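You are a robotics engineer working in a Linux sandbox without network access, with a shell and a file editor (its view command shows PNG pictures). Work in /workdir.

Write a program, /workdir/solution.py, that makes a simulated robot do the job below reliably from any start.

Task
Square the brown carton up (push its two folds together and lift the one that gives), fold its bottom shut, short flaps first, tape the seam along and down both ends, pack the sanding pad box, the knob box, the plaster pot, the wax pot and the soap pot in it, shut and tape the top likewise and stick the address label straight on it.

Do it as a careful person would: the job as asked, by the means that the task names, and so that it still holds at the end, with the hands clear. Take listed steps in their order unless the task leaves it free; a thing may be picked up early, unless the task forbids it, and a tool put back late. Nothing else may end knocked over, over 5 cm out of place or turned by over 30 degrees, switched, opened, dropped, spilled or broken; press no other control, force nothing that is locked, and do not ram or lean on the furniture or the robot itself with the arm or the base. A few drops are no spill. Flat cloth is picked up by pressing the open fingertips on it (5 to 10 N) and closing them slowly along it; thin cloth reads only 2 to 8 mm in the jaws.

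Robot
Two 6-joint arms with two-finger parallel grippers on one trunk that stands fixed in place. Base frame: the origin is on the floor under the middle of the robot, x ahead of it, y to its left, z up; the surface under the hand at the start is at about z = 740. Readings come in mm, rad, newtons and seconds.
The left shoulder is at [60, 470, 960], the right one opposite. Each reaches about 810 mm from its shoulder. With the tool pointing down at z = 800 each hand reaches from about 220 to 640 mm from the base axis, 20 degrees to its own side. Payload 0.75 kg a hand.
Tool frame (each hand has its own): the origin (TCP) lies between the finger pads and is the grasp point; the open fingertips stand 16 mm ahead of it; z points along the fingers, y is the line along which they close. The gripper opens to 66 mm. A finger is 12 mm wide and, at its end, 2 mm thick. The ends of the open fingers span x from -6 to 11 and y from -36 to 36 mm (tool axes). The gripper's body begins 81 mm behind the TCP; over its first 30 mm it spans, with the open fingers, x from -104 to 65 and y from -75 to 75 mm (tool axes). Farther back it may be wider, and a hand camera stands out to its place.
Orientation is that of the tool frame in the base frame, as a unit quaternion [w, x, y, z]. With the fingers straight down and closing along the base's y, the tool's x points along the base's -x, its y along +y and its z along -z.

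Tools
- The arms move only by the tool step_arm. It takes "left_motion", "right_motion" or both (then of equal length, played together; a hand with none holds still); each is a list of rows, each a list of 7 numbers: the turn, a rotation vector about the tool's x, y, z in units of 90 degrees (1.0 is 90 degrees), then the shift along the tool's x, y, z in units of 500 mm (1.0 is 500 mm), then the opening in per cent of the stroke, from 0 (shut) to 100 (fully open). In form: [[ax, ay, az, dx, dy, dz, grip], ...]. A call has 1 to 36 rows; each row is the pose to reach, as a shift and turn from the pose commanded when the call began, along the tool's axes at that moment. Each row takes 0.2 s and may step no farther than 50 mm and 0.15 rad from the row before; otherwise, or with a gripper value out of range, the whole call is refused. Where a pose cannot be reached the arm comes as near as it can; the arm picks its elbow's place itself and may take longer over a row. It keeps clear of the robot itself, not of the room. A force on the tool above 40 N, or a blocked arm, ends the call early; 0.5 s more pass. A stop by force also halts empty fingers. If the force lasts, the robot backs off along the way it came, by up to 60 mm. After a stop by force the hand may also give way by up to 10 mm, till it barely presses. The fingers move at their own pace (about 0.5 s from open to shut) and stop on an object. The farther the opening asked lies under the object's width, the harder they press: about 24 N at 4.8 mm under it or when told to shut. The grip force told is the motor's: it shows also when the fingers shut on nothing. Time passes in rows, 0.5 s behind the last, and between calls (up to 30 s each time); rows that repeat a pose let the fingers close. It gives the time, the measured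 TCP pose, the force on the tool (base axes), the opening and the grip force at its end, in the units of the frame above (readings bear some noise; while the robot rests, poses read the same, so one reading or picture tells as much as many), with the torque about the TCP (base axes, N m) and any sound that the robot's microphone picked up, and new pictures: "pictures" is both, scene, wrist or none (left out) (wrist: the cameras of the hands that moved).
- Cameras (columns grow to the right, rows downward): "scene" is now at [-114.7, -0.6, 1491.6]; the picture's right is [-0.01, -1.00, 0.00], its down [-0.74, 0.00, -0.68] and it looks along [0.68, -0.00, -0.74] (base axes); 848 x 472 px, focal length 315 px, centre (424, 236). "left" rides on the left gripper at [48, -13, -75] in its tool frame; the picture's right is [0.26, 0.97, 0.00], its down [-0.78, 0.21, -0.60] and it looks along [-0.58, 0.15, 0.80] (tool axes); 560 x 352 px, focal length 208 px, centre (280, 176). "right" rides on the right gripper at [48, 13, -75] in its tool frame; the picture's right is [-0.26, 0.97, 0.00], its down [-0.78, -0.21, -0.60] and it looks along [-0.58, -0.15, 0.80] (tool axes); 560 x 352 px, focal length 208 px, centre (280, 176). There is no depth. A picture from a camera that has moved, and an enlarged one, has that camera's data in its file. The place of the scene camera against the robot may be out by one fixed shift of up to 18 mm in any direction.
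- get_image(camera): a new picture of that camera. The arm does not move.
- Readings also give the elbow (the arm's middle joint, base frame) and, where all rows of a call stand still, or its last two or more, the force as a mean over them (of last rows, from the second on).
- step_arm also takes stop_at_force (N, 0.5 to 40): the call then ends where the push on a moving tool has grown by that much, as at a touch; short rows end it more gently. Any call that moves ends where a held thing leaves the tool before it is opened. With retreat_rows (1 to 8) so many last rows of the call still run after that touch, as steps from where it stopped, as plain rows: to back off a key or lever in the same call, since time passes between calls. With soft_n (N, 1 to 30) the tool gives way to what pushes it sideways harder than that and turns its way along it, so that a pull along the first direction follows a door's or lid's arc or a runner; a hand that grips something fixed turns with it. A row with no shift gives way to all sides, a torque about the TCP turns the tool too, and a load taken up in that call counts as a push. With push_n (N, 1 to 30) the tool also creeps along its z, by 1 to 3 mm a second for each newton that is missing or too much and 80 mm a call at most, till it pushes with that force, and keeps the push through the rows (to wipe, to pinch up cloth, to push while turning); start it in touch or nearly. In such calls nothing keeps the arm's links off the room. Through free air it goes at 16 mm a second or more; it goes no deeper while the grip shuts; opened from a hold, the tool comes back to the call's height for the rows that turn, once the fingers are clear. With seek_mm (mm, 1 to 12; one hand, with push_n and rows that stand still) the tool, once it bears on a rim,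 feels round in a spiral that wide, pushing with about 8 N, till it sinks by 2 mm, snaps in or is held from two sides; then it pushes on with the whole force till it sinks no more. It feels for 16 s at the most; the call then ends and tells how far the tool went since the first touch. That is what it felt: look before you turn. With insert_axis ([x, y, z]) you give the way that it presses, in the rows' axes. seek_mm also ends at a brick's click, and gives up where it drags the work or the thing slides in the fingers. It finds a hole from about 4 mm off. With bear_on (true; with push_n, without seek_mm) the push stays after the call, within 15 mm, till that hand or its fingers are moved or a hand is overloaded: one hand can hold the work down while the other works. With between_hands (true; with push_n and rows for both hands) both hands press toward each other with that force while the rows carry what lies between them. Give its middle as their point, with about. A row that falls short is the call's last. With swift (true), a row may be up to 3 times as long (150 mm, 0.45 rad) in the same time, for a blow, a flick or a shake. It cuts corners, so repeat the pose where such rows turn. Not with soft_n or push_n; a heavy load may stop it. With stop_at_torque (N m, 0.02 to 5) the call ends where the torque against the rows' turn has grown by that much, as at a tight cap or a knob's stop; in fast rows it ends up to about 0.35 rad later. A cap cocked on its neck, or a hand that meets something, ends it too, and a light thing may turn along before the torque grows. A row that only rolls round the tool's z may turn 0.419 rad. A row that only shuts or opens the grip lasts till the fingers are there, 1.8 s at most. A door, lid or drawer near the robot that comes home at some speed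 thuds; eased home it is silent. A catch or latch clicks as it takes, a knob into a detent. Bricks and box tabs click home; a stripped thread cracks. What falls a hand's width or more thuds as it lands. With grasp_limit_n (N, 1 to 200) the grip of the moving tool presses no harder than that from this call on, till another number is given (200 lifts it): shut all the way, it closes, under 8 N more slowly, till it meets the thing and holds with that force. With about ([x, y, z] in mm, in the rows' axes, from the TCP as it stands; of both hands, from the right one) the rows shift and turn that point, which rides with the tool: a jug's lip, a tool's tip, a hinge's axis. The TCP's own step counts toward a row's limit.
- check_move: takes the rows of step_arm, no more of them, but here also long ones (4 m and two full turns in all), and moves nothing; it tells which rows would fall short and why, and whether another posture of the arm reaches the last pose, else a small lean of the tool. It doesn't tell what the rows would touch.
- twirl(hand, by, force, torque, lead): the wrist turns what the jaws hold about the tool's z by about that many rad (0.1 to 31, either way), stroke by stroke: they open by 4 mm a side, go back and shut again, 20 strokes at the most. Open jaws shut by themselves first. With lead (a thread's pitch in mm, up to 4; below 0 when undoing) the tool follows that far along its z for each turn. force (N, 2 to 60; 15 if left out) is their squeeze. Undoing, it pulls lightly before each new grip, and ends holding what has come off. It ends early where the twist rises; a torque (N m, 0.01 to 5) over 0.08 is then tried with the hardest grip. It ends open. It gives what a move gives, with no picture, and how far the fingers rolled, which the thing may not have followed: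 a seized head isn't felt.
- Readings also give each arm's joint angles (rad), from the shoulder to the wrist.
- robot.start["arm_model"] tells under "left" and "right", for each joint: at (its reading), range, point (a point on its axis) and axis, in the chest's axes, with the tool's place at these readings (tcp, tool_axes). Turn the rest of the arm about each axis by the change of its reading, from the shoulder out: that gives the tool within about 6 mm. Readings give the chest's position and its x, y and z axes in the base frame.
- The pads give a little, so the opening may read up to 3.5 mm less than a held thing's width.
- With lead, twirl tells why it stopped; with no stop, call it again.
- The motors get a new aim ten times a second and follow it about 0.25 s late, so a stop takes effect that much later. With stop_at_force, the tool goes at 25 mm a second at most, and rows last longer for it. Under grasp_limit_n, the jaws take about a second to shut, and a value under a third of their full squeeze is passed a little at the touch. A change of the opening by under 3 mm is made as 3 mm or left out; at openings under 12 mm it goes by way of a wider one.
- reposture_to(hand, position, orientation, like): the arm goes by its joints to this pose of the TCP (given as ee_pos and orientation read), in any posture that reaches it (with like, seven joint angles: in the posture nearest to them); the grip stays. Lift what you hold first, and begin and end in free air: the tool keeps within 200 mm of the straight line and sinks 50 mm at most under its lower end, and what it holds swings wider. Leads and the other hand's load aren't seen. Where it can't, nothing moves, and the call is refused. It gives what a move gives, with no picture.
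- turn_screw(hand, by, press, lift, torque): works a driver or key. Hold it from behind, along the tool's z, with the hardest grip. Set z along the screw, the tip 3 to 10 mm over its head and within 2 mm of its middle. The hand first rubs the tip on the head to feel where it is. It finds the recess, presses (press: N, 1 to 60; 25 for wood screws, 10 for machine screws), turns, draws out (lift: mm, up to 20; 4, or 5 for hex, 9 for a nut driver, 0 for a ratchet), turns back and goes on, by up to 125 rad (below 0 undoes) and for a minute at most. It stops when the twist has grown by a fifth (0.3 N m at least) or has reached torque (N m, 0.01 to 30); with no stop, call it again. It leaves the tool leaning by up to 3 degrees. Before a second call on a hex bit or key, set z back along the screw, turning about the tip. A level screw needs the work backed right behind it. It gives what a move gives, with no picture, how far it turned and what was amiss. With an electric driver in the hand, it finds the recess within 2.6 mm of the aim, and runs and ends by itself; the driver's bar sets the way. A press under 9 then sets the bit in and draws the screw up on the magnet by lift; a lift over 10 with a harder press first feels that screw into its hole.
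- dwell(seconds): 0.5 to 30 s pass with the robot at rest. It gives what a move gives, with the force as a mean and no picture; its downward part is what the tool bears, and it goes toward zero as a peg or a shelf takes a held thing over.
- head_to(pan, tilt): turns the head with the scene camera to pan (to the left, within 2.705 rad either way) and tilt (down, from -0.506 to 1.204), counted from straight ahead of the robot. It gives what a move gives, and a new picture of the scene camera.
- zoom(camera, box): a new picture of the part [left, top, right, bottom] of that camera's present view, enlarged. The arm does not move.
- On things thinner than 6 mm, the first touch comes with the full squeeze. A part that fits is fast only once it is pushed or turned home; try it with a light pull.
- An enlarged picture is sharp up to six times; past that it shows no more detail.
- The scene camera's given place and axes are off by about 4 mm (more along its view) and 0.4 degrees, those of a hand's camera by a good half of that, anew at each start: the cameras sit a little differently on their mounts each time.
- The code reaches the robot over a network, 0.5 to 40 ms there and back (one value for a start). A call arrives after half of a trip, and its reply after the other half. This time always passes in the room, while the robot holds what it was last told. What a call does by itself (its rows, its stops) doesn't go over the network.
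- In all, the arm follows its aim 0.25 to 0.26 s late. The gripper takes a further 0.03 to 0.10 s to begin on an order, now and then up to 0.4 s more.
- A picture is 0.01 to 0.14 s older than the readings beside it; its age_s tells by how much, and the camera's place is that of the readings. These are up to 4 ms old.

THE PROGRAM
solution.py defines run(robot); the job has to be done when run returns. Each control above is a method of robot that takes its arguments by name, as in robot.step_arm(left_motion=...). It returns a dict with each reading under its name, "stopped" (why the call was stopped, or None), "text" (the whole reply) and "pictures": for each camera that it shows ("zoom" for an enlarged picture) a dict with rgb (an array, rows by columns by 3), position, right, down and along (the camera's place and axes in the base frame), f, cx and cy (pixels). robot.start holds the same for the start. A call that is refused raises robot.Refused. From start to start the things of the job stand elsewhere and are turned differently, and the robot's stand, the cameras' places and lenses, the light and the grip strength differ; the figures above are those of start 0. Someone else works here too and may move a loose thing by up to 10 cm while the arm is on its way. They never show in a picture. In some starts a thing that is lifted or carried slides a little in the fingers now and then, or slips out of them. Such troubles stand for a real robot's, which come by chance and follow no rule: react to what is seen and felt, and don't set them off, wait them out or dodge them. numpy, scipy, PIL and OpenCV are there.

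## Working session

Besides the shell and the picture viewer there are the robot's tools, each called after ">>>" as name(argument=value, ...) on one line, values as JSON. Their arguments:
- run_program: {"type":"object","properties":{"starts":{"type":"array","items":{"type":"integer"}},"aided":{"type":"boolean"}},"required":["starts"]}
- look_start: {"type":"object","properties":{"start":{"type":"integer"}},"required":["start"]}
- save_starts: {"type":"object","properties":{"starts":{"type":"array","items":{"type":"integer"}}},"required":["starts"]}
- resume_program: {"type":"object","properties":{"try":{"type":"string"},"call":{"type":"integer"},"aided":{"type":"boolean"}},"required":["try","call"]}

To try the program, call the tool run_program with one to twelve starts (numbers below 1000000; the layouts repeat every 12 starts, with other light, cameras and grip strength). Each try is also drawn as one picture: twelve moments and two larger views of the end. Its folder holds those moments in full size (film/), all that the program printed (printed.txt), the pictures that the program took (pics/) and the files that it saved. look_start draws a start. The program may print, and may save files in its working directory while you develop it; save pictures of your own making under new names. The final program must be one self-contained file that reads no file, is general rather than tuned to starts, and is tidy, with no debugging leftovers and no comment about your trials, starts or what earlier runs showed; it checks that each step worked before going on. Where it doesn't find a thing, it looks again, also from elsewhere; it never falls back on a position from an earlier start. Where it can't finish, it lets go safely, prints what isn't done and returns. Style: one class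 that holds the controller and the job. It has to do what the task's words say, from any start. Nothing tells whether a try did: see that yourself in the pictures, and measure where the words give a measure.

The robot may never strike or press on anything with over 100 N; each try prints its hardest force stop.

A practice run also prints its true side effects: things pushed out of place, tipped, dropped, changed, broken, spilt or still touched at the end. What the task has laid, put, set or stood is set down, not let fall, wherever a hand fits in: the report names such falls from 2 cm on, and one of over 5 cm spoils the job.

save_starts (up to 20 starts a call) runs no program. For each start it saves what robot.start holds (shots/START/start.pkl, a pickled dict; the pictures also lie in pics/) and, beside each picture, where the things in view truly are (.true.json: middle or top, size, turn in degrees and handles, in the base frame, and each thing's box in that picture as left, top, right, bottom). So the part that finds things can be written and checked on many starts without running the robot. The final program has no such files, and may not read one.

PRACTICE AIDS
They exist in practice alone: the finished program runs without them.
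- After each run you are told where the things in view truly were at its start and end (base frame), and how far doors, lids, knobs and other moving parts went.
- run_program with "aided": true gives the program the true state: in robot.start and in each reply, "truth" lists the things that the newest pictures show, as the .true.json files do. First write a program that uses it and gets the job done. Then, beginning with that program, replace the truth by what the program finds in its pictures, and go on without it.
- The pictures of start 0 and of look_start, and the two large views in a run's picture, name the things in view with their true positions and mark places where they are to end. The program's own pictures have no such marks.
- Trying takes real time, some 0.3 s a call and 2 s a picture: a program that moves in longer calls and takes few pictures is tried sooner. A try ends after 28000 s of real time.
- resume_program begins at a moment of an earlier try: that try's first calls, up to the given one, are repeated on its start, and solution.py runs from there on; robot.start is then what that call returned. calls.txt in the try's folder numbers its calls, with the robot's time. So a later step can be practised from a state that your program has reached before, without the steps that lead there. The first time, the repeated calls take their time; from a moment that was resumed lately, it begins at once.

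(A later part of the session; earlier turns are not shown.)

```bash
cd /workdir; cat src/30_sight.py src/40_find.py
```

```text
    # ---------------------------------------------------------------- cameras and calibration

    def picture(self, camera, box=None):
        """A new picture with the camera's place as the robot reads it."""
        if box is None:
            data = self.call('get_image', camera=camera)['pictures'][camera]
        else:
            data = self.call('zoom', camera=camera, box=[int(b) for b in box])['pictures']['zoom']
        return self.view_of(data)

    @staticmethod
    def view_of(data):
        axes = np.array([data[name] for name in ('right', 'down', 'along')], float).T
        return View(data['rgb'], vec(*data['position']), axes, data['f'], vec(data['cx'], data['cy']))

    @staticmethod
    def true_scene_view(view, error):
        return view._replace(origin=view.origin + error[:3], axes=from_rotvec(error[3:]) @ view.axes)

    @staticmethod
    def true_hand_view(view, hand, q, offset, mount):
        (p0, R0), (p1, R1) = forward(hand, q), forward(hand, q + offset)
        return view._replace(origin=p1 + R1 @ ((view.origin - p0) @ R0 + mount[:3]),
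                             axes=R1 @ from_rotvec(mount[3:]) @ R0.T @ view.axes)

    def box_round(self, points):
        """The part of the scene camera's picture that holds these points."""
        height, width = self.overview.rgb.shape[:2]
        pixels = project(self.true_scene_view(self.overview, self.scene_error), points)
        low, high = pixels.min(0), pixels.max(0)
        size = np.minimum(max(*((high - low) / (width, height)), 1 / 6), 1) * vec(width, height)
        corner = np.clip((low + high - size) / 2, 0, (width, height) - size)
        return np.r_[corner, corner + size]

    def look_at(self, centre, size):
        """An enlarged picture of the space of this size round centre, by the scene camera."""
        corners = centre + np.array(list(product((-0.5, 0.5), repeat=3))) * size
        return self.true_scene_view(self.picture('scene', self.box_round(corners)), self.scene_error)

    def look_from(self, hand):
        self.wait(STILL)
        view, arm = self.picture(hand), self.arms[hand]
        return self.true_hand_view(view, hand, self.read_joints(hand), arm.offset, arm.mount)

    def look_towards(self, hand, target, azimuth, dip, distance):
        """A picture that a hand takes in this direction, with the target clear of the fingers."""
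        R = frame(heading(azimuth, dip + 12), x=-Z)
        self.enter(**{hand: [tip_at(target - distance * heading(azimuth, dip), R, point=HAND_CAMERA)]}, grip=100.0)
        view = self.look_from(hand)
        self.park(hand)
        return view

    @staticmethod
    def texture(view, ground):
        """The fine pattern that a view shows at a grid of points, and where it is not hidden by the robot."""
        rgb = sample(view.rgb, project(view, ground))
        seen = cv2.morphologyEx(np.uint8((rgb[..., 0] > 45) & (rgb[..., 0] >= rgb[..., 2])),
                                cv2.MORPH_CLOSE, np.ones((7, 7)))
        grey = np.log(rgb.mean(-1, dtype=np.float32) + 25)
        return cv2.GaussianBlur(grey, (0, 0), 1) - cv2.GaussianBlur(grey, (0, 0), 5), seen

    def match_patches(self, view, ground, pattern, known, reach):
        """Pairs of a pixel in a hand's view and the point of the map that looks the same."""
        half = 16
        own, seen = self.texture(view, ground)
        usable = cv2.erode(seen, np.ones((2 * half + 5,) * 2)) & known
        edge, pixels, points = half + reach, [], []
        for i, j in np.argwhere(usable[edge:-edge:18, edge:-edge:18]) * 18 + edge:
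            likeness = cv2.matchTemplate(pattern[i - edge:i + edge + 1, j - edge:j + edge + 1],
                                         own[i - half:i + half + 1, j - half:j + half + 1], cv2.TM_CCOEFF_NORMED)
            a, b = np.unravel_index(likeness.argmax(), likeness.shape)
            if likeness[a, b] < 0.55 or min(a, b) < 1 or max(a, b) >= 2 * reach:
                continue
            lines = np.array([likeness[a - 1:a + 2, b], likeness[a, b - 1:b + 2]])
            sharpness = 2 * lines[:, 1] - lines[:, 0] - lines[:, 2]
            if sharpness.min() > 0.03:
                pixels.append(project(view, ground[i, j]))
                points.append(ground[i + a - reach, j + b - reach]
                              + np.r_[(lines[:, 2] - lines[:, 0]) / (2 * sharpness), 0])
        return np.reshape(pixels, (-1, 2)), np.reshape(points, (-1, 3))

    def table_map(self, tiles, error):
        """A map of the table with a point per mm: the points, their pattern, and where that is known."""
        views = [self.true_scene_view(tile, error) for tile in tiles]
        ground = np.stack(np.broadcast_arrays(*np.ogrid[200:760, -620:620], TABLE), -1)
        flat = self.find_flat(views[0])
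        if flat is not None:
            u, w, _ = np.moveaxis((ground - flat.p) @ flat.R, -1, 0)
            inside = (np.abs(w) < 135) & (u > -120) & (u < 291)
            ground[inside, 2] += np.interp(u[inside], [-120, 50], [7.5, 13.5])
        pattern, known = np.zeros(ground.shape[:2], np.float32), np.zeros(ground.shape[:2], np.uint8)
        for view in views:
            own, seen = self.texture(view, ground)
            seen = cv2.erode(seen, np.ones((25, 25)))
            pattern, known = np.where(seen, own, pattern), known | seen
        return ground, pattern, known

    def fit_errors(self, tiles, shots):
        """The errors of the scene camera, the joints and the hand cameras that make all views agree."""
        spread = np.r_[[12] * 3, [0.012] * 3, np.tile(np.r_[[0.04] * 6, [2] * 3, [0.004] * 3], 2)]

        def hand_view(x, hand, q, view):
            offset, mount = (x * spread)[6:].reshape(2, 2, 6)[HANDS.index(hand)]
            return self.true_hand_view(view, hand, q, offset, mount)

        def misfit(x, pairs):
            scene = self.true_scene_view(tiles[0], (x * spread)[:6])
            return np.concatenate([project(hand_view(x, *shot), cast(scene, theirs, z)) - pixels
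                                   for shot, pixels, theirs, z in pairs])

        x = np.zeros(len(spread))
        for reach, scales in ((45, np.geomspace(15, 1.5, 10)), (12, np.geomspace(2, 0.5, 6)), (5, [0.3] * 6)):
            ground, pattern, known = self.table_map(tiles, (x * spread)[:6])
            scene, pairs = self.true_scene_view(tiles[0], (x * spread)[:6]), []
            for shot in shots:
                pixels, points = self.match_patches(hand_view(x, *shot), ground, pattern, known, reach)
                pairs.append((shot, pixels, project(scene, points), points[:, 2]))
            for scale in scales:
                errors = misfit(x, pairs)
                weight = np.repeat(1 / np.hypot(scale, np.linalg.norm(errors, axis=1)), 2)
                slopes = np.stack([(misfit(x + d, pairs) - errors).ravel() for d in np.eye(len(x)) * 1e-4], 1) * 1e4
                slopes *= weight[:, None]
                x = x - np.linalg.solve(slopes.T @ slopes + 4 * np.eye(len(x)),
                                        slopes.T @ (errors.ravel() * weight) + 4 * x)
        agreeing = [(np.linalg.norm(misfit(x, [pair]), axis=1) < 1).sum() for pair in pairs]
        return x * spread, np.reshape(agreeing, (-1, 2))

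    def calibrate(self):
        """Measure how the readings are off, by comparing the hands' views of the table with the head's."""
        self.park()
        self.call('head_to', pan=0.0, tilt=0.88)
        self.wait(STILL)
        self.overview = self.picture('scene')
        for _ in range(3):
            tiles = [self.look_at(vec(x, y, TABLE), size) for x, y, size in (
                (450, 0, (480, 640, 0)), (360, 340, (280, 400, 0)), (360, -340, (280, 400, 0)),
                (360, 0, (280, 400, 0)), (610, 0, (280, 500, 0)))]
            shots = []
            for q in CALIBRATION_POSES:
                self.swing_to(q, q, grip=100.0)
                self.wait(STILL)
                shots += [(hand, self.read_joints(hand), self.picture(hand)) for hand in HANDS]
            self.park()
            errors, agreeing = self.fit_errors(tiles, shots)
            if (agreeing > 25).sum(0).min() >= 5:
                self.scene_error = errors[:6]
                for hand, (offset, mount) in zip(HANDS, errors[6:].reshape(2, 2, 6)):
                    arm = self.arms[hand]
                    arm.offset, arm.mount, arm.q = offset, mount, arm.q + offset
                    arm.way = Way(*forward(hand, arm.q), arm.grip, np.zeros(3))
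                return
        raise Trouble('the cameras could not be calibrated')


    # ---------------------------------------------------------------- finding things

    @staticmethod
    def edge_field(view, faint):
        """For each pixel the doubled direction of its edge, of length near one where the edge is clear."""
        image = cv2.GaussianBlur(np.log(view.rgb.astype(np.float32) + 30), (0, 0), 1)
        gx, gy = (cv2.Sobel(image, cv2.CV_32F, *order) / 8 for order in ((1, 0), (0, 1)))
        xx, yy, xy = (gx * gx).mean(-1), (gy * gy).mean(-1), (gx * gy).mean(-1)
        return np.stack([yy - xx, -2 * xy], -1) / (xx + yy + faint ** 2)[..., None]

    @staticmethod
    def edge_scores(view, field, lines):
        """How well each group of lines runs along edges: about 0 to 1."""
        ends = project(view, lines.reshape(len(lines), -1, 2, 3))
        start, run = ends[:, :, 0], ends[:, :, 1] - ends[:, :, 0]
        pixels = start[:, :, None] + run[:, :, None] * np.linspace(0.06, 0.94, 10)[:, None]
        values = sample(field, pixels.reshape(len(lines), -1, 2)).reshape(pixels.shape).mean(2)
        doubled = 2 * np.arctan2(run[..., 1], run[..., 0])
        return (values[..., 0] * np.cos(doubled) + values[..., 1] * np.sin(doubled)).reshape(lines.shape[:-2]).mean(-1)

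    @staticmethod
    def likeness(view, colour, bridge=1):
        """For each pixel, from 0 to 1, how much it is like this colour; gaps so wide in pixels are bridged."""
        ratio = np.log(cv2.blur(view.rgb, (2, 2)).astype(np.float32) + 20) - np.log(np.float32(colour) + 20)
        brighter = ratio.mean(-1)
        like = np.exp(-((ratio - brighter[..., None]) ** 2).sum(-1) / 0.25 ** 2 - brighter ** 2 / 0.5 ** 2)
        return cv2.morphologyEx(like, cv2.MORPH_CLOSE, np.ones((bridge, bridge)))

    def fit(self, view, shape, guess, reach, yaw_reach, faint=0.03):
        """The place and yaw near a guess at which a shape agrees best with a view, and how well (0 to 1)."""
        lines, field = np.array(shape.lines, float), self.edge_field(view, faint)
        size, pixel = np.ptp(lines[..., :2], axis=(0, 1)).max(), np.linalg.norm(guess.p - view.origin) / view.f
        likeness = None if shape.colour is None else self.likeness(view, shape.colour, int(4 / pixel) * 2 + 1)

        def agreement(blurred, places, R):
            score = np.mean([self.edge_scores(view, blurred, part @ R.T + places[:, None, None, None]).max(1)
                             for part in (lines[None], *shape.flaps)], 0)
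            if likeness is None:
                return score
            coloured = sample(likeness, project(view, np.array(shape.spots) @ R.T + places[:, None])).mean(1)
            return score * (0.1 + 0.9 * coloured)

        best, spans = vec(*guess.p[:2], azimuth_of(guess.R[:, 0])), vec(reach, reach, yaw_reach)
        for step in [step for step in (5.0, 2.0, 0.7) if step < reach / 2]:
            steps = vec(step, step, np.degrees(2 * step / size))
            grids = [b + np.arange(-(r // s), r // s + 1) * s for b, r, s in zip(best, spans, steps)]
            places = np.array(list(product(grids[0], grids[1], [guess.p[2]])))
            blurred = cv2.GaussianBlur(field, (0, 0), max(0.5 * step / pixel, 0.8))
            scores = np.array([agreement(blurred, places, turn(Z, yaw)) for yaw in grids[2]])
            i, j = np.unravel_index(scores.argmax(), scores.shape)
            best, spans = vec(*places[j, :2], grids[2][i]), np.minimum(1.7 * steps, spans)
        return Way(vec(*best[:2], guess.p[2]), turn(Z, best[2])), scores[i, j]

    def found(self, view, shape, guess, reach, yaw_reach, least, faint=0.03):
        """The pose of a shape near a guess, or None where it agrees less than the least."""
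        pose, score = self.fit(view, shape, guess, reach, yaw_reach, faint)
        return pose if score > least else None

    def search(self, name, centre, size, find, hand=None):
        """Find a thing in a space with the scene camera; failing that, look with a free hand."""
        pose = find(self.look_at(centre, size))
        if pose is None and hand:
            pose = find(self.look_towards(hand, centre, azimuth_of(centre - SHOULDER * vec(1, SIDE[hand], 1)), 55, 300))
        if pose is None:
            raise Trouble(f'the {name} is not seen')
        return pose

    def find_flat(self, view):
        """The flat carton: the middle of its lowest long wall, with x towards the right fold."""
        lines, middle = [], vec(85, 0, 0)
        for w in (-1, 1):
            lines += chain((-117.5, 55 * w, 7.5), (-117.5, 131 * w, 7.5), (47.5, 131 * w, 13.5), (47.5, 55 * w, 13.5))
            lines += chain((52.5, 55 * w, 13.5), (52.5, 135 * w, 13.5), (287.5, 135 * w, 13.5), (287.5, 55 * w, 13.5))
        pose = self.found(view, Shape(lines - middle), Way(vec(440, 0, TABLE), turn(Z, -90)), 150, 35, 0.4)
        return pose and Way(pose.p - pose.R @ middle, pose.R)

    def see_flat(self):
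        return self.search('flat carton', vec(450, 0, TABLE), (480, 640, 0), self.find_flat, 'left')

    def see_sleeve(self):
        """The opened carton on its long wall: the place under its middle, and the angle of its short walls."""
        def shape(angle):
            lean, top = 85 * np.cos(np.radians(angle)) * X, (170 * np.sin(np.radians(angle)) + 5) * Z
            lines = chain(vec(-118, -135, 2) - lean, vec(118, -135, 2) - lean)
            lines += [(vec(x, -131, 8) - lean, vec(x, -131, -6) + top + lean) for x in (-122, 122)]
            lines += [(vec(x, -50, 0) + top + lean, vec(x, 50, 0) + top + lean) for x in (-123.5, 123.5)]
            return Shape(lines + chain(*rectangle(top + lean, 236, 270)))

        def find(view):
            fits = [(*self.fit(view, shape(angle), self.carton, 90, 20), angle) for angle in range(62, 100, 4)]
            pose, score, angle = max(fits, key=lambda fit: fit[1])
            return (pose, angle) if score > 0.33 else None

        self.carton, angle = self.search('opened carton', self.carton.p + 90 * Z, (400, 480, 180), find, 'left')
        return angle

    def find_carton(self, view, base, state, reach):
        """The standing carton with its upper flaps in this state, or None."""
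        top, eye = base + WALL, (view.origin - self.carton.p) @ self.carton.R
        walls = [line for a, b in chain(*rectangle(top * Z, 247, 177)) if (eye - a)[:2] @ (a + b)[:2] > 0
                 for line in chain(a - top * Z, a, b, b - top * Z)]
        flaps = [flap_edges(side + opposite, top, angles) for side, angles in zip((90, 0), state) if len(angles)
                 for opposite in (0, 180)]
        return self.found(view, Shape(walls, flaps=flaps), self.carton, reach, reach / 4, 0.3, 0.012)

    def see_carton(self, base, state, hand='right', reach=110):
        size = (290 + reach, 290 + reach, base + WALL + FLAP)
        self.carton = self.search('carton', self.carton.p + size[2] / 2 * Z, size,
                                  lambda view: self.find_carton(view, base, state, reach), hand)
        return self.carton

    def flap_angles(self, view, base):
        """How far the near, far, left and right flaps are folded in."""
        field = cv2.GaussianBlur(self.edge_field(view, 0.012), (0, 0), 1.5)
        flaps = [flap_edges(side, base + WALL, TILTS) for side in (-90, 90, 180, 0)]
        return TILTS[self.edge_scores(view, field, np.array(flaps) @ self.carton.R.T + self.carton.p).argmax(1)]

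    @staticmethod
    def shape_of(good, eye=None):
        """A good's top; with the camera's place in the good's axes, also what it sees of the sides."""
        length, width, height = good.size
        top = height * Z
        corners = ring(top, length / 2) if good.round else rectangle(top, length, width)
        lines = chain(*corners)
        if eye is not None and good.round:
            foot = ring(0 * Z, length / 2, azimuth_of(eye) - 88, azimuth_of(eye) + 88, 1)
            lines += 2 * [(point, point + top) for point in foot]
        elif eye is not None:
            lines = box_edges(corners, eye)
        return Shape(lines, [top + f * (corner - top) for corner in corners for f in (0.5, 0.8)], good.colour)

    def fit_good(self, view, good, guess, reach, yaw_reach=10):
        shape = self.shape_of(good, (view.origin - guess.p) @ guess.R)
        return self.fit(view, shape, guess, reach, 0 if good.round else yaw_reach, 0.02)

    def find_good(self, view, good):
        """Where a good stands, or None."""
        guess = Way(vec(500, 390, BOARD), np.eye(3))
        if good.round:
            pose, score = self.fit_good(view, good, self.fit_good(view, good, guess, 240)[0], 6)
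        else:
            rough, _ = self.fit(view, self.shape_of(good), guess, 240, 90)
            pose, score = max((self.fit_good(view, good, Way(rough.p, rough.R @ turn(Z, yaw)), 45) for yaw in (0, 90)),
                              key=lambda fit: fit[1])
        return pose if score > (0.45 if good.round else 0.2) else None

    def see_goods(self, goods):
        """Where those of these goods stand that are seen; the first has to be."""
        def find(view):
            poses = {good: self.find_good(view, good) for good in goods}
            return poses[goods[0]] and {good: pose for good, pose in poses.items() if pose}

        return self.search(goods[0].name, vec(500, 390, BOARD + 30), (500, 440, 80), find, 'left')

    def find_gun(self, view):
        """The lying tape gun, or None."""
        top = ROLL + 25 * Z
        lines = chain(*ring(top, 53)) + chain(*ring(top, 36.5))
        lines += 3 * chain((-25, -8, -12), (-148, -8, -12)) + 3 * chain((-25, -27.5, 11), (-148, -27.5, 11))
        spots = ring(top, 26, count=6) + [vec(x, -18.5, 10) for x in range(-140, -40, 15)]
        return self.found(view, Shape(lines, spots, RED), Way(vec(440, -300, TABLE + 29), np.eye(3)), 160, 40, 0.25)

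    def gun_below(self, gun):
        """Where the right hand, which is over the handle, sees the gun; None if it is not about there."""
        lines = [line for radius in (53, 36.5) for line in chain(*ring(ROLL + 25 * Z, radius, 130, 230, 5))]
        lines += 3 * [((-35, across, 11), (-145, across, 11)) for across in (-8, -29)]
        return self.found(self.look_from('right'), Shape(lines), gun, 14, 3, 0.6)

    def see_gun(self):
        return self.search('tape gun', vec(440, -320, TABLE + 30), (480, 360, 60), self.find_gun, 'right')

    def find_label(self, view, guess, reach):
        """The address label, with x along it towards the top of its print, or None."""
        corners = rectangle(0 * Z, 114, 76)
        shape = Shape(chain(*corners), [0.9 * corner for corner in corners], WHITE)
        return self.found(view, shape, guess, reach, 40, 0.35, 0.06)

    def see_label(self, guess, reach):
        size = (130 + 2 * reach, 100 + 2 * reach, 0)
        return self.search('label', guess.p, size, lambda view: self.find_label(view, guess, reach), 'right')
```

```bash
cd /workdir; cat src/50_square.py src/55_fold.py
```

```text
    # ---------------------------------------------------------------- squaring up

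    @staticmethod
    def poke(flat, hand, along, height, lean=15, grip=100.0, push=0 * Z):
        """The outer fingertip so far from the flat carton's left fold, with the hand leaning outwards."""
        side, u = SIDE[hand], flat.R[:, 0]
        R = frame(heading(azimuth_of(u) + 90 - 90 * side, 90 - lean), y=-u)
        return tip_at(flat.p + flat.R @ vec(along - 120, -36, height), R, grip, push, vec(2, 0.33 * side * grip, 16))

    def room_to_square(self, flat, goods, gun):
        """How near the hands and the folds come to other things when the carton is opened where it lies."""
        ways = [self.poke(flat, *stage) for stage in (('left', -9, 4), ('left', 14, 0, 30), ('right', 419, 8))]
        hands = np.concatenate([way.p + hand_outline(66) @ way.R.T for way in ways])
        folds = flat.p + np.array(list(product((-120, 291), range(-135, 136, 15), [0]))) @ flat.R.T
        return min(room_round(goods + gun, hands), room_round(goods, folds) - 25, room_round(gun, folds) + 4)

    def slide_flat(self, flat, goal):
        """Press two fingertips on the flat carton and draw it over the table."""
        def tips(f, above, force=0.0):
            R = turn(Z, f * azimuth_of(flat.R.T @ goal.R[:, 0])) @ flat.R
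            return {hand: tip_at(flat.p + f * (goal.p - flat.p) + R @ vec(along, 0, height + above),
                                 R @ frame(heading(90, 80), x=-Y), 0.0, -force * Z)
                    for hand, along, height in zip(HANDS, (-85, 240), (8, 13))}

        self.enter(**self.per_hand([tips(0, 120), tips(0, 0), tips(1, 0)]), grip=0.0)
        self.move(**tips(0, 15))
        self.settle(*HANDS, within=3)
        self.move(**self.per_hand([tips(0, 0), tips(0, 0, 6)]), step=6)
        self.move(**tips(1, 0, 6), step=8)
        for _ in range(2):
            self.shift(**{hand: (way.p - self.pose(hand)[0]) * (X + Y) for hand, way in tips(1, 0).items()}, step=4)
        self.move(**self.per_hand([tips(1, 8), tips(1, 120)]))
        self.park()

    def make_room(self):
        """Slide the flat carton to where the hands fit beside both folds."""
        goods, gun = list(self.see_goods(GOODS).items()), self.see_gun()
        gun = [(part, Way(gun.p + gun.R @ place, gun.R)) for part, place in GUN_PARTS]
        places = [Way(vec(x, y, TABLE), turn(Z, yaw))
                  for x, y, yaw in product(range(420, 460, 8), range(20, 140, 4), range(-99, -83, 3))]
        goal = max(places, key=lambda place: min(self.room_to_square(place, goods, gun), 20)
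                   - 0.1 * abs(place.p[0] - 436) - 0.4 * abs(azimuth_of(place.R[:, 0]) + 90))
        enough = min(self.room_to_square(goal, goods, gun) - 5, 8)
        for _ in range(3):
            flat = self.see_flat()
            near = np.linalg.norm(flat.p - goal.p) < 12 and abs(azimuth_of(flat.R.T @ goal.R[:, 0])) < 3
            if near and self.room_to_square(flat, goods, gun) > enough:
                return flat
            self.slide_flat(flat, goal)
        return self.see_flat()

    def open_flat(self, flat):
        """Push the folds together, lift the right one, and bend the walls over until they stay square."""
        u, table = flat.R[:, 0], dict.fromkeys(HANDS, 0.0)

        def poke(hand, along, height, *arguments, **options):
            return self.poke(flat, hand, along, height + table[hand], *arguments, **options)

        def outer_tip(hand):
            return self.point(hand, vec(2, 33 * SIDE[hand], 16))

        def opened(angle, force, lean=43, grip=0.0):
            c, s = np.cos(np.radians(angle)), np.sin(np.radians(angle))
            slid = np.clip(175 - (62 * c / s if 170 * s > 62 else 170 * c), 2, 100)
            return dict(left=poke('left', slid - 2 * s, 3 - min(angle / 4, 4), lean, grip, force * u),
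                        right=poke('right', slid + 240 + 170 * c, 4 + 170 * s,
                                   push=-force * unit((240 + 170 * c) * u + 170 * s * Z)))

        paths = {hand: [poke(hand, along, height) for height in (130, 14)] for hand, along in zip(HANDS, (-9, 419))}
        self.enter(**paths, grip=100.0)
        self.move(**paths)
        self.settle(*HANDS)
        for hand in HANDS:
            if not self.touch(hand, -30 * Z):
                raise Trouble('the table is not felt beside the carton')
            table[hand] = outer_tip(hand)[2] - TABLE
        for off in (9, 1):
            self.move(poke('left', -off, 3), poke('right', 410 + off, 10), step=3)
            self.settle(*HANDS, within=0.8)
        for force in (4, 12):
            self.move(Way(push=force * u), Way(push=-force * u))
        apart = np.linalg.norm(outer_tip('left') - outer_tip('right'))
        first = [opened(*stage, 100) for stage in ((2, 12, 15), (7, 12, 15), (12, 10, 22), (20, 8, 30), (28, 6, 38))]
        self.move(**self.per_hand(first[1:]), step=6)
        if np.linalg.norm(outer_tip('left') - outer_tip('right')) > apart - 5:
            self.move(**self.per_hand(first[::-1]), step=8)
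            self.move(**{hand: path[::-1] for hand, path in paths.items()}, step=10)
            raise Trouble('the carton only tilts')
        self.move(**opened(35, 4, 43, 100), step=8)
        self.move(**opened(35, 4), ramp=True)
        self.move(**self.per_hand([opened(*stage) for stage in ((50, 2), (70, 1), (90, 0), (100, 0))]), step=8)
        self.move(right=Way(push=-4 * Z))
        self.move(Way(self.arms['left'].way.p - 25 * u + 8 * Z), opened(110, 0)['right']._replace(push=-4 * Z), step=6)
        self.shift(left=-30 * u + 120 * Z)
        self.shift(left=-60 * u + 60 * Z)
        self.move(right=[opened(angle, 0)['right']._replace(push=-4 * Z) for angle in (120, 130, 136)], step=8)
        self.wait(25)
        self.move(right=[opened(angle, 0)['right'] for angle in (125, 110, 95, 80)], step=10)
        self.shift(right=90 * u + 80 * Z)
        self.park()
        self.carton = Way(flat.p + 105 * u, flat.R)

    def square_up(self):
        self.open_flat(self.make_room())
        if self.see_sleeve() < 74:
            raise Trouble('the carton does not stay square')

    # ---------------------------------------------------------------- turning the carton over

    @staticmethod
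    def pinch(centre, height, azimuth, roll=90, depth=28, grip=0.0, dips=(0, -25)):
        """Both hands on the ends of two short flaps, which reach to 131 mm from this middle of the carton."""
        R = turn(Z, azimuth) @ turn(X, -roll)
        return {hand: tip_at(vec(*centre, TABLE + height) + R @ vec(-SIDE[hand] * 121.75, depth - 131, 0),
                             R @ frame(heading(90, dip), x=-Z), grip) for hand, dip in zip(HANDS, dips)}

    def stand_up(self):
        """Take the lying sleeve by its short bottom flaps, stand it bottom up and turn it to the work place."""
        start, azimuth, lying, middle = self.carton.p[:2], azimuth_of(self.carton.R[:, 0]), vec(440, -10), vec(385, -15)
        approach = [self.pinch(start, height, azimuth, 0, depth, 80, (42, 42))
                    for height, depth in ((230, -30), (135, -20), (88.5, 28))]
        rolling = [self.pinch(lying + f * (middle - lying), 88.5 * np.cos(f * np.pi / 2) + 135 * np.sin(f * np.pi / 2)
                              + 36 * np.sqrt(f * (1 - f)), -90, 90 * f, dips=(20, 20)) for f in np.linspace(0, 1, 7)]
        self.enter(**self.per_hand(approach + rolling), grip=80)
        self.move(**approach[1])
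        self.settle(*HANDS, within=2.5)
        self.move(**approach[2], step=15)
        self.move(Way(grip=0.0), Way(grip=0.0))
        self.move(**self.pinch(lying, 88.5, -90, 0, dips=(42, 42)), step=8, swing=2)
        self.carton = Way(vec(*lying, TABLE), turn(Z, -90))
        self.move(Way(grip=45.0), Way(grip=45.0))
        self.move(**self.pinch(lying, 88.5, -90, 0, grip=45.0, dips=(20, 20)))
        self.move(**rolling[0])
        self.move(**self.per_hand(rolling[1:-1]), step=20, swing=5)
        self.move(**rolling[-1], step=8, swing=3)
        self.move(Way(grip=45.0), Way(grip=45.0))
        self.carton = Way(vec(*middle, TABLE) + 5 * X, turn(Z, -89))
        self.move(**self.pinch(self.carton.p[:2], 135, -89, grip=45.0))
        self.carry_round(BOTTOM_UP)
        self.see_carton(BOTTOM_UP, OPEN)

    def carry_round(self, base):
        """Shut the fingers on the upright short flaps and set the carton down at its work place."""
        start, azimuth, goal, height = self.carton.p[:2], azimuth_of(self.carton.R[:, 0]), WORK_PLACE[base], base + 52.5
        path = [self.pinch(start + f * (goal - start), height + up, azimuth + f * (WORK_AZIMUTH - azimuth))
                for f, up in ((0, 0), (0, 12), (0.25, 12), (0.5, 12), (0.75, 12), (1, 12), (1, -1))]
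        self.move(**path[0])
        self.move(**self.per_hand(path[1:-1]), step=20, swing=5)
        self.carton = Way(vec(*goal, TABLE), turn(Z, WORK_AZIMUTH))
        self.move(**path[-1], step=5)
        self.move(Way(grip=60.0), Way(grip=60.0))
        self.move(**self.pinch(goal, height, WORK_AZIMUTH, depth=-50, grip=60.0), step=20)
        self.park()

    def lift_into_place(self, base):
        """Take the open carton by its short flaps and carry it to its work place."""
        above = [self.pinch(self.carton.p[:2], base + 52.5, azimuth_of(self.carton.R[:, 0]), depth=depth, grip=100.0)
                 for depth in (-50, -18, 28)]
        self.enter(**self.per_hand(above), grip=100.0)
        self.move(**above[1])
        self.settle(*HANDS, within=2.5)
        self.move(**above[2], step=15)
        self.carry_round(base)

    @staticmethod
    def corners(carton, height, force=0.0, out=0.0, dip=34, top=-Z):
        """The open fingers round two opposite upright edges of the carton; top is where the tools' x points."""
        diagonal = carton.R @ DIAGONAL
        return {hand: tip_at(carton.p + height * Z + SIDE[hand] * (120 + out) * diagonal,
                             carton.R @ frame(heading(48 - 90 * SIDE[hand], dip), x=top), 100.0,
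                             -SIDE[hand] * force * diagonal) for hand in HANDS}

    def slide_into_place(self, base):
        """Take two corners of the carton in the open fingers and slide it to its work place."""
        start, goal = self.carton, Way(vec(*WORK_PLACE[base], TABLE), turn(Z, WORK_AZIMUTH))
        height = max(82, base + 40)
        approach = [self.corners(start, up, 0, out) for up, out in ((290, 62), (height, 50), (height, 12))]
        leave = [self.corners(goal, up, 0, out) for up, out in ((height, 0), (height + 4, 45), (290, 62))]
        self.enter(**self.per_hand(approach + leave), grip=100.0)
        self.move(**self.per_hand(approach[:2]))
        self.move(**approach[2], step=15)
        self.settle(*HANDS, within=2.5)
        self.move(**self.per_hand([self.corners(start, height, force) for force in (0, 4)]), step=4)
        self.move(**self.corners(goal, height, 4), step=8, swing=3)
        self.carton = goal
        self.move(**self.per_hand(leave[:2]), step=12)
        self.move(**leave[2])
        self.park()

    def put_in_place(self, base, state=OPEN):
        """Look at the carton, and bring it to its work place unless it stands there."""
        leeway, bring = (12, self.lift_into_place) if state is OPEN else (24, self.slide_into_place)
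        for _ in range(3):
            carton = self.see_carton(base, state)
            off, askew = carton.p[:2] - WORK_PLACE[base], azimuth_of(carton.R[:, 0]) - WORK_AZIMUTH
            if np.linalg.norm(off) < leeway and abs(askew) < leeway / 3:
                return carton
            bring(base)
        raise Trouble('the carton does not come to its work place')

    def turn_over(self):
        """Take two opposite corners of the carton in the open fingers and roll it over about that diagonal."""
        middle, low, high = Way(vec(410, -15, TABLE), turn(Z, 102 - azimuth_of(DIAGONAL))), 82, 106

        def corners(carton, height, f=0.0, force=6.0, out=0.0):
            return self.corners(Way(carton.p, carton.R @ turn(DIAGONAL, -180 * f)), height, force, out, 34 - 68 * f, Z)

        start = self.put_in_place(BOTTOM_UP, SHUT)
        approach = [corners(start, height, 0, 0, out) for height, out in ((290, 62), (high, 50), (high, 12))]
        rolling = [corners(start, high + 25)]
        rolling += [corners(middle, np.interp(f, [0, 0.2, 0.6, 1], [175, 218, 218, 115]), f)
                    for f in np.linspace(0, 1, 13)]
        leave = [corners(middle, height, 1, force, out) for height, force, out in (
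            (low + 1, 6, 0), (low + 2, 0, 0), (low + 5, 0, 45), (200, 0, 65), (290, 0, 40))]
        self.enter(**self.per_hand(approach + rolling + leave), grip=100.0)
        self.move(**self.per_hand(approach[:2]))
        self.move(**approach[2], step=15)
        self.settle(*HANDS, within=2.5)
        self.move(**self.per_hand([corners(start, high, 0, force) for force in (0, 3, 6)]), step=4)
        self.move(**self.per_hand(rolling), step=14)
        self.carton = Way(middle.p, middle.R @ turn(Z, 2 * azimuth_of(DIAGONAL)))
        self.move(**leave[0], step=6)
        self.move(**self.per_hand(leave[1:3]), step=12)
        self.move(**self.per_hand(leave[3:]))
        self.park()
        self.see_carton(UPRIGHT, OPEN)

    # ---------------------------------------------------------------- folding the flaps

    @staticmethod
    def fork(rim, hand, tip, roll, gap, dip=36, finger=-1, push=(0, 0, 0), splay=0, flap=-1):
        """The open fingers astride the near (-1) or far (1) long flap, pointing in from the hand's own end.

        tip is where the inner (-1) or outer (1) finger ends: so far in from the end, in from the hinge of the
        long flap and above it; push is along the same axes. A roll lifts the outer finger over the inner one.
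        """
        axes, sense = np.c_[SIDE[hand] * rim.R[:, 0], -flap * rim.R[:, 1], Z], SIDE[hand] * flap
        R = frame(heading(azimuth_of(axes[:, 0]) + SIDE[hand] * splay, dip), x=-Z) @ turn(Z, sense * roll)
        return tip_at(rim.p + axes @ (tip - vec(120, 85, 0)), R, gap / 0.66, axes @ push,
                      vec(2, sense * finger * gap / 2, 16))

    def spread_long_flaps(self, rim):
        """Bend the long flaps outwards a little, so that the corners of the short ones pass between them."""
        path = [{hand: self.fork(rim, hand, (120, inside, up), 0, 36, 48, flap=SIDE[hand]) for hand in HANDS}
                for inside, up in ((16, 135), (16, 68), (0, 68), (-20, 66), (0, 68), (12, 68), (12, 135))]
        self.enter(**self.per_hand(path), grip=55.0)
        self.move(**path[1], step=20)
        self.settle(*HANDS, within=2.5)
        self.move(**self.per_hand(path[2:4]), step=6)
        self.move(**self.per_hand(path[4:]), step=12)

    @staticmethod
    def rim_of(carton, base):
        """The middle between the hinges of the upper flaps."""
        return Way(carton.p + (base + WALL - 0.5) * Z, carton.R)

    def fold_short_flaps(self, base):
        """Fold the short flaps in, and bend the near long one over them so far that it keeps them down."""
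        rim = self.rim_of(self.put_in_place(base), base)
        # The empty carton is held in place by a firm press; in the full one the short flaps must clear the goods.
        down, press = ((38, 47, -3), 14) if base else ((34, 47, 0), 8)

        def both(*arguments, **options):
            return {hand: self.fork(rim, hand, *arguments, **options) for hand in HANDS}

        def short(angle, radius, roll, force=0.0):
            c, s = np.cos(np.radians(angle)), np.sin(np.radians(angle))
            return both((radius * s - 7 * c, 47, radius * c + 9 * s - 4), roll, 66, push=(force * c, 0, -force * s),
                        splay=np.interp(angle, [-15, 60], [8, 0]))

        shorts = [short(-8, 135, 5), short(-12, 62, 10), short(0, 62, 10), short(30, 58, 12, 3), short(60, 50, 18, 4),
                  short(85, 42, 25, 6), both(down, 30, 66, push=(0, 0, -press))]
        near_long = [self.fork(rim, 'right', down, roll, gap, push=(0, 0, -press))
                     for roll, gap in ((30, 66), (50, 66), (65, 66), (80, 66), (92, 66), (92, 50))]
        leave = [both(tip, roll, 66) for tip, roll in (((32, 52, 10), 25), ((-25, 56, 42), 20), ((-35, 60, 125), 10))]
        self.spread_long_flaps(rim)
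        self.move(**self.per_hand(shorts[:2]))
        self.settle(*HANDS, within=2.5)
        self.move(**self.per_hand(shorts[2:]), step=10)
        self.move(right=near_long, swing=4, ramp=True)
        self.wait(4)
        self.move(right=near_long[::-1], swing=5, ramp=True)
        self.move(**self.per_hand(leave[:2]), step=10)
        self.move(**leave[2], step=20)
        self.shift(vec(-30, 70, 20), vec(-30, -70, 20))
        self.park()
        self.see_carton(base, AJAR)

    def gap_seen(self, rim):
        """Whether the hole between the short flaps shows on either side of the seam."""
        view = self.look_at(rim.p, (290, 290, 0))
        points = np.array([list(product(alongs, (-26, -20, -14, 14, 20, 26), [3]))
                           for alongs in ((16, 22, 28), (50, 60, 70))]) @ rim.R.T + rim.p
        middle, beside = np.log(sample(cv2.blur(view.rgb, (3, 3)), project(view, points)) + 20.0)
        return (np.abs(middle - np.median(beside, 0)).max(1) > 0.3).mean() > 0.3

    def shut_long_flaps(self, base):
        """Hold the near flap down, push the far one after it, and keep both down with the left hand."""
        rim = self.rim_of(self.put_in_place(base, AJAR), base)

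        def push(hand, along, pointing, angle, radius, force):
            out, down = heading(-90 * SIDE[hand], angle - 90), heading(-90 * SIDE[hand], angle)
            return tip_at(rim.p + rim.R @ (vec(along, 85 * SIDE[hand], 0) + radius * out - 5 * down),
                          rim.R @ frame(pointing, x=-Z), 0.0, force * rim.R @ down)

        near = [push('right', -24, heading(120, 45), angle, 62, force)
                for angle, force in ((-3, 0), (25, 0), (45, 3), (60, 5), (75, 6), (90, 9))]
        far = [push('left', -58, heading(-38, 57), *stage) for stage in (
            (-16, 64, 0), (-3, 64, 0), (10, 62, 4), (25, 58, 5), (40, 52, 5), (55, 48, 5), (70, 50, 6), (90, 55, 9))]
        astride = [self.fork(rim, 'left', (62, 59, 3), roll, gap, dip, 1, (0, 0, -force), 4, 1)
                   for roll, gap, dip, force in ((-12, 0, 60, 9), (-12, 52, 56, 9), (0, 52, 42, 12))]
        above = [way._replace(p=way.p + 70 * Z) for way in (far[0], near[0])]
        self.enter(above[:1] + far + astride, above[1:] + near, grip=0.0)
        self.move(far[0], near[0], step=20)
        self.settle(*HANDS, within=2.5)
        self.move(far[1], near[1:], step=6)
        self.move(left=far[2:5], step=4)
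        self.move(left=far[5:], step=4)
        self.move(left=astride[0], swing=5)
        self.move(left=astride[1], step=4, ramp=True)
        self.move(astride[2], Way(push=-4 * Z), swing=4)
        self.move(right=Way(self.arms['right'].way.p + rim.R @ vec(15, -50, 70), push=0 * Z), step=15)
        self.shift(right=vec(-20, -100, 50))
        self.park('right')
        rim = self.rim_of(self.see_carton(base, SHUT, None, 45), base)
        along, aside, up = (self.point('left') - rim.p) @ rim.R
        if abs(along + 58) > 20 or abs(aside) > 20 or not -3 < up < 13 or self.gap_seen(rim):
            raise Trouble('the long flaps are not shut')
        return Way(rim.p + 2.5 * Z, rim.R)
```

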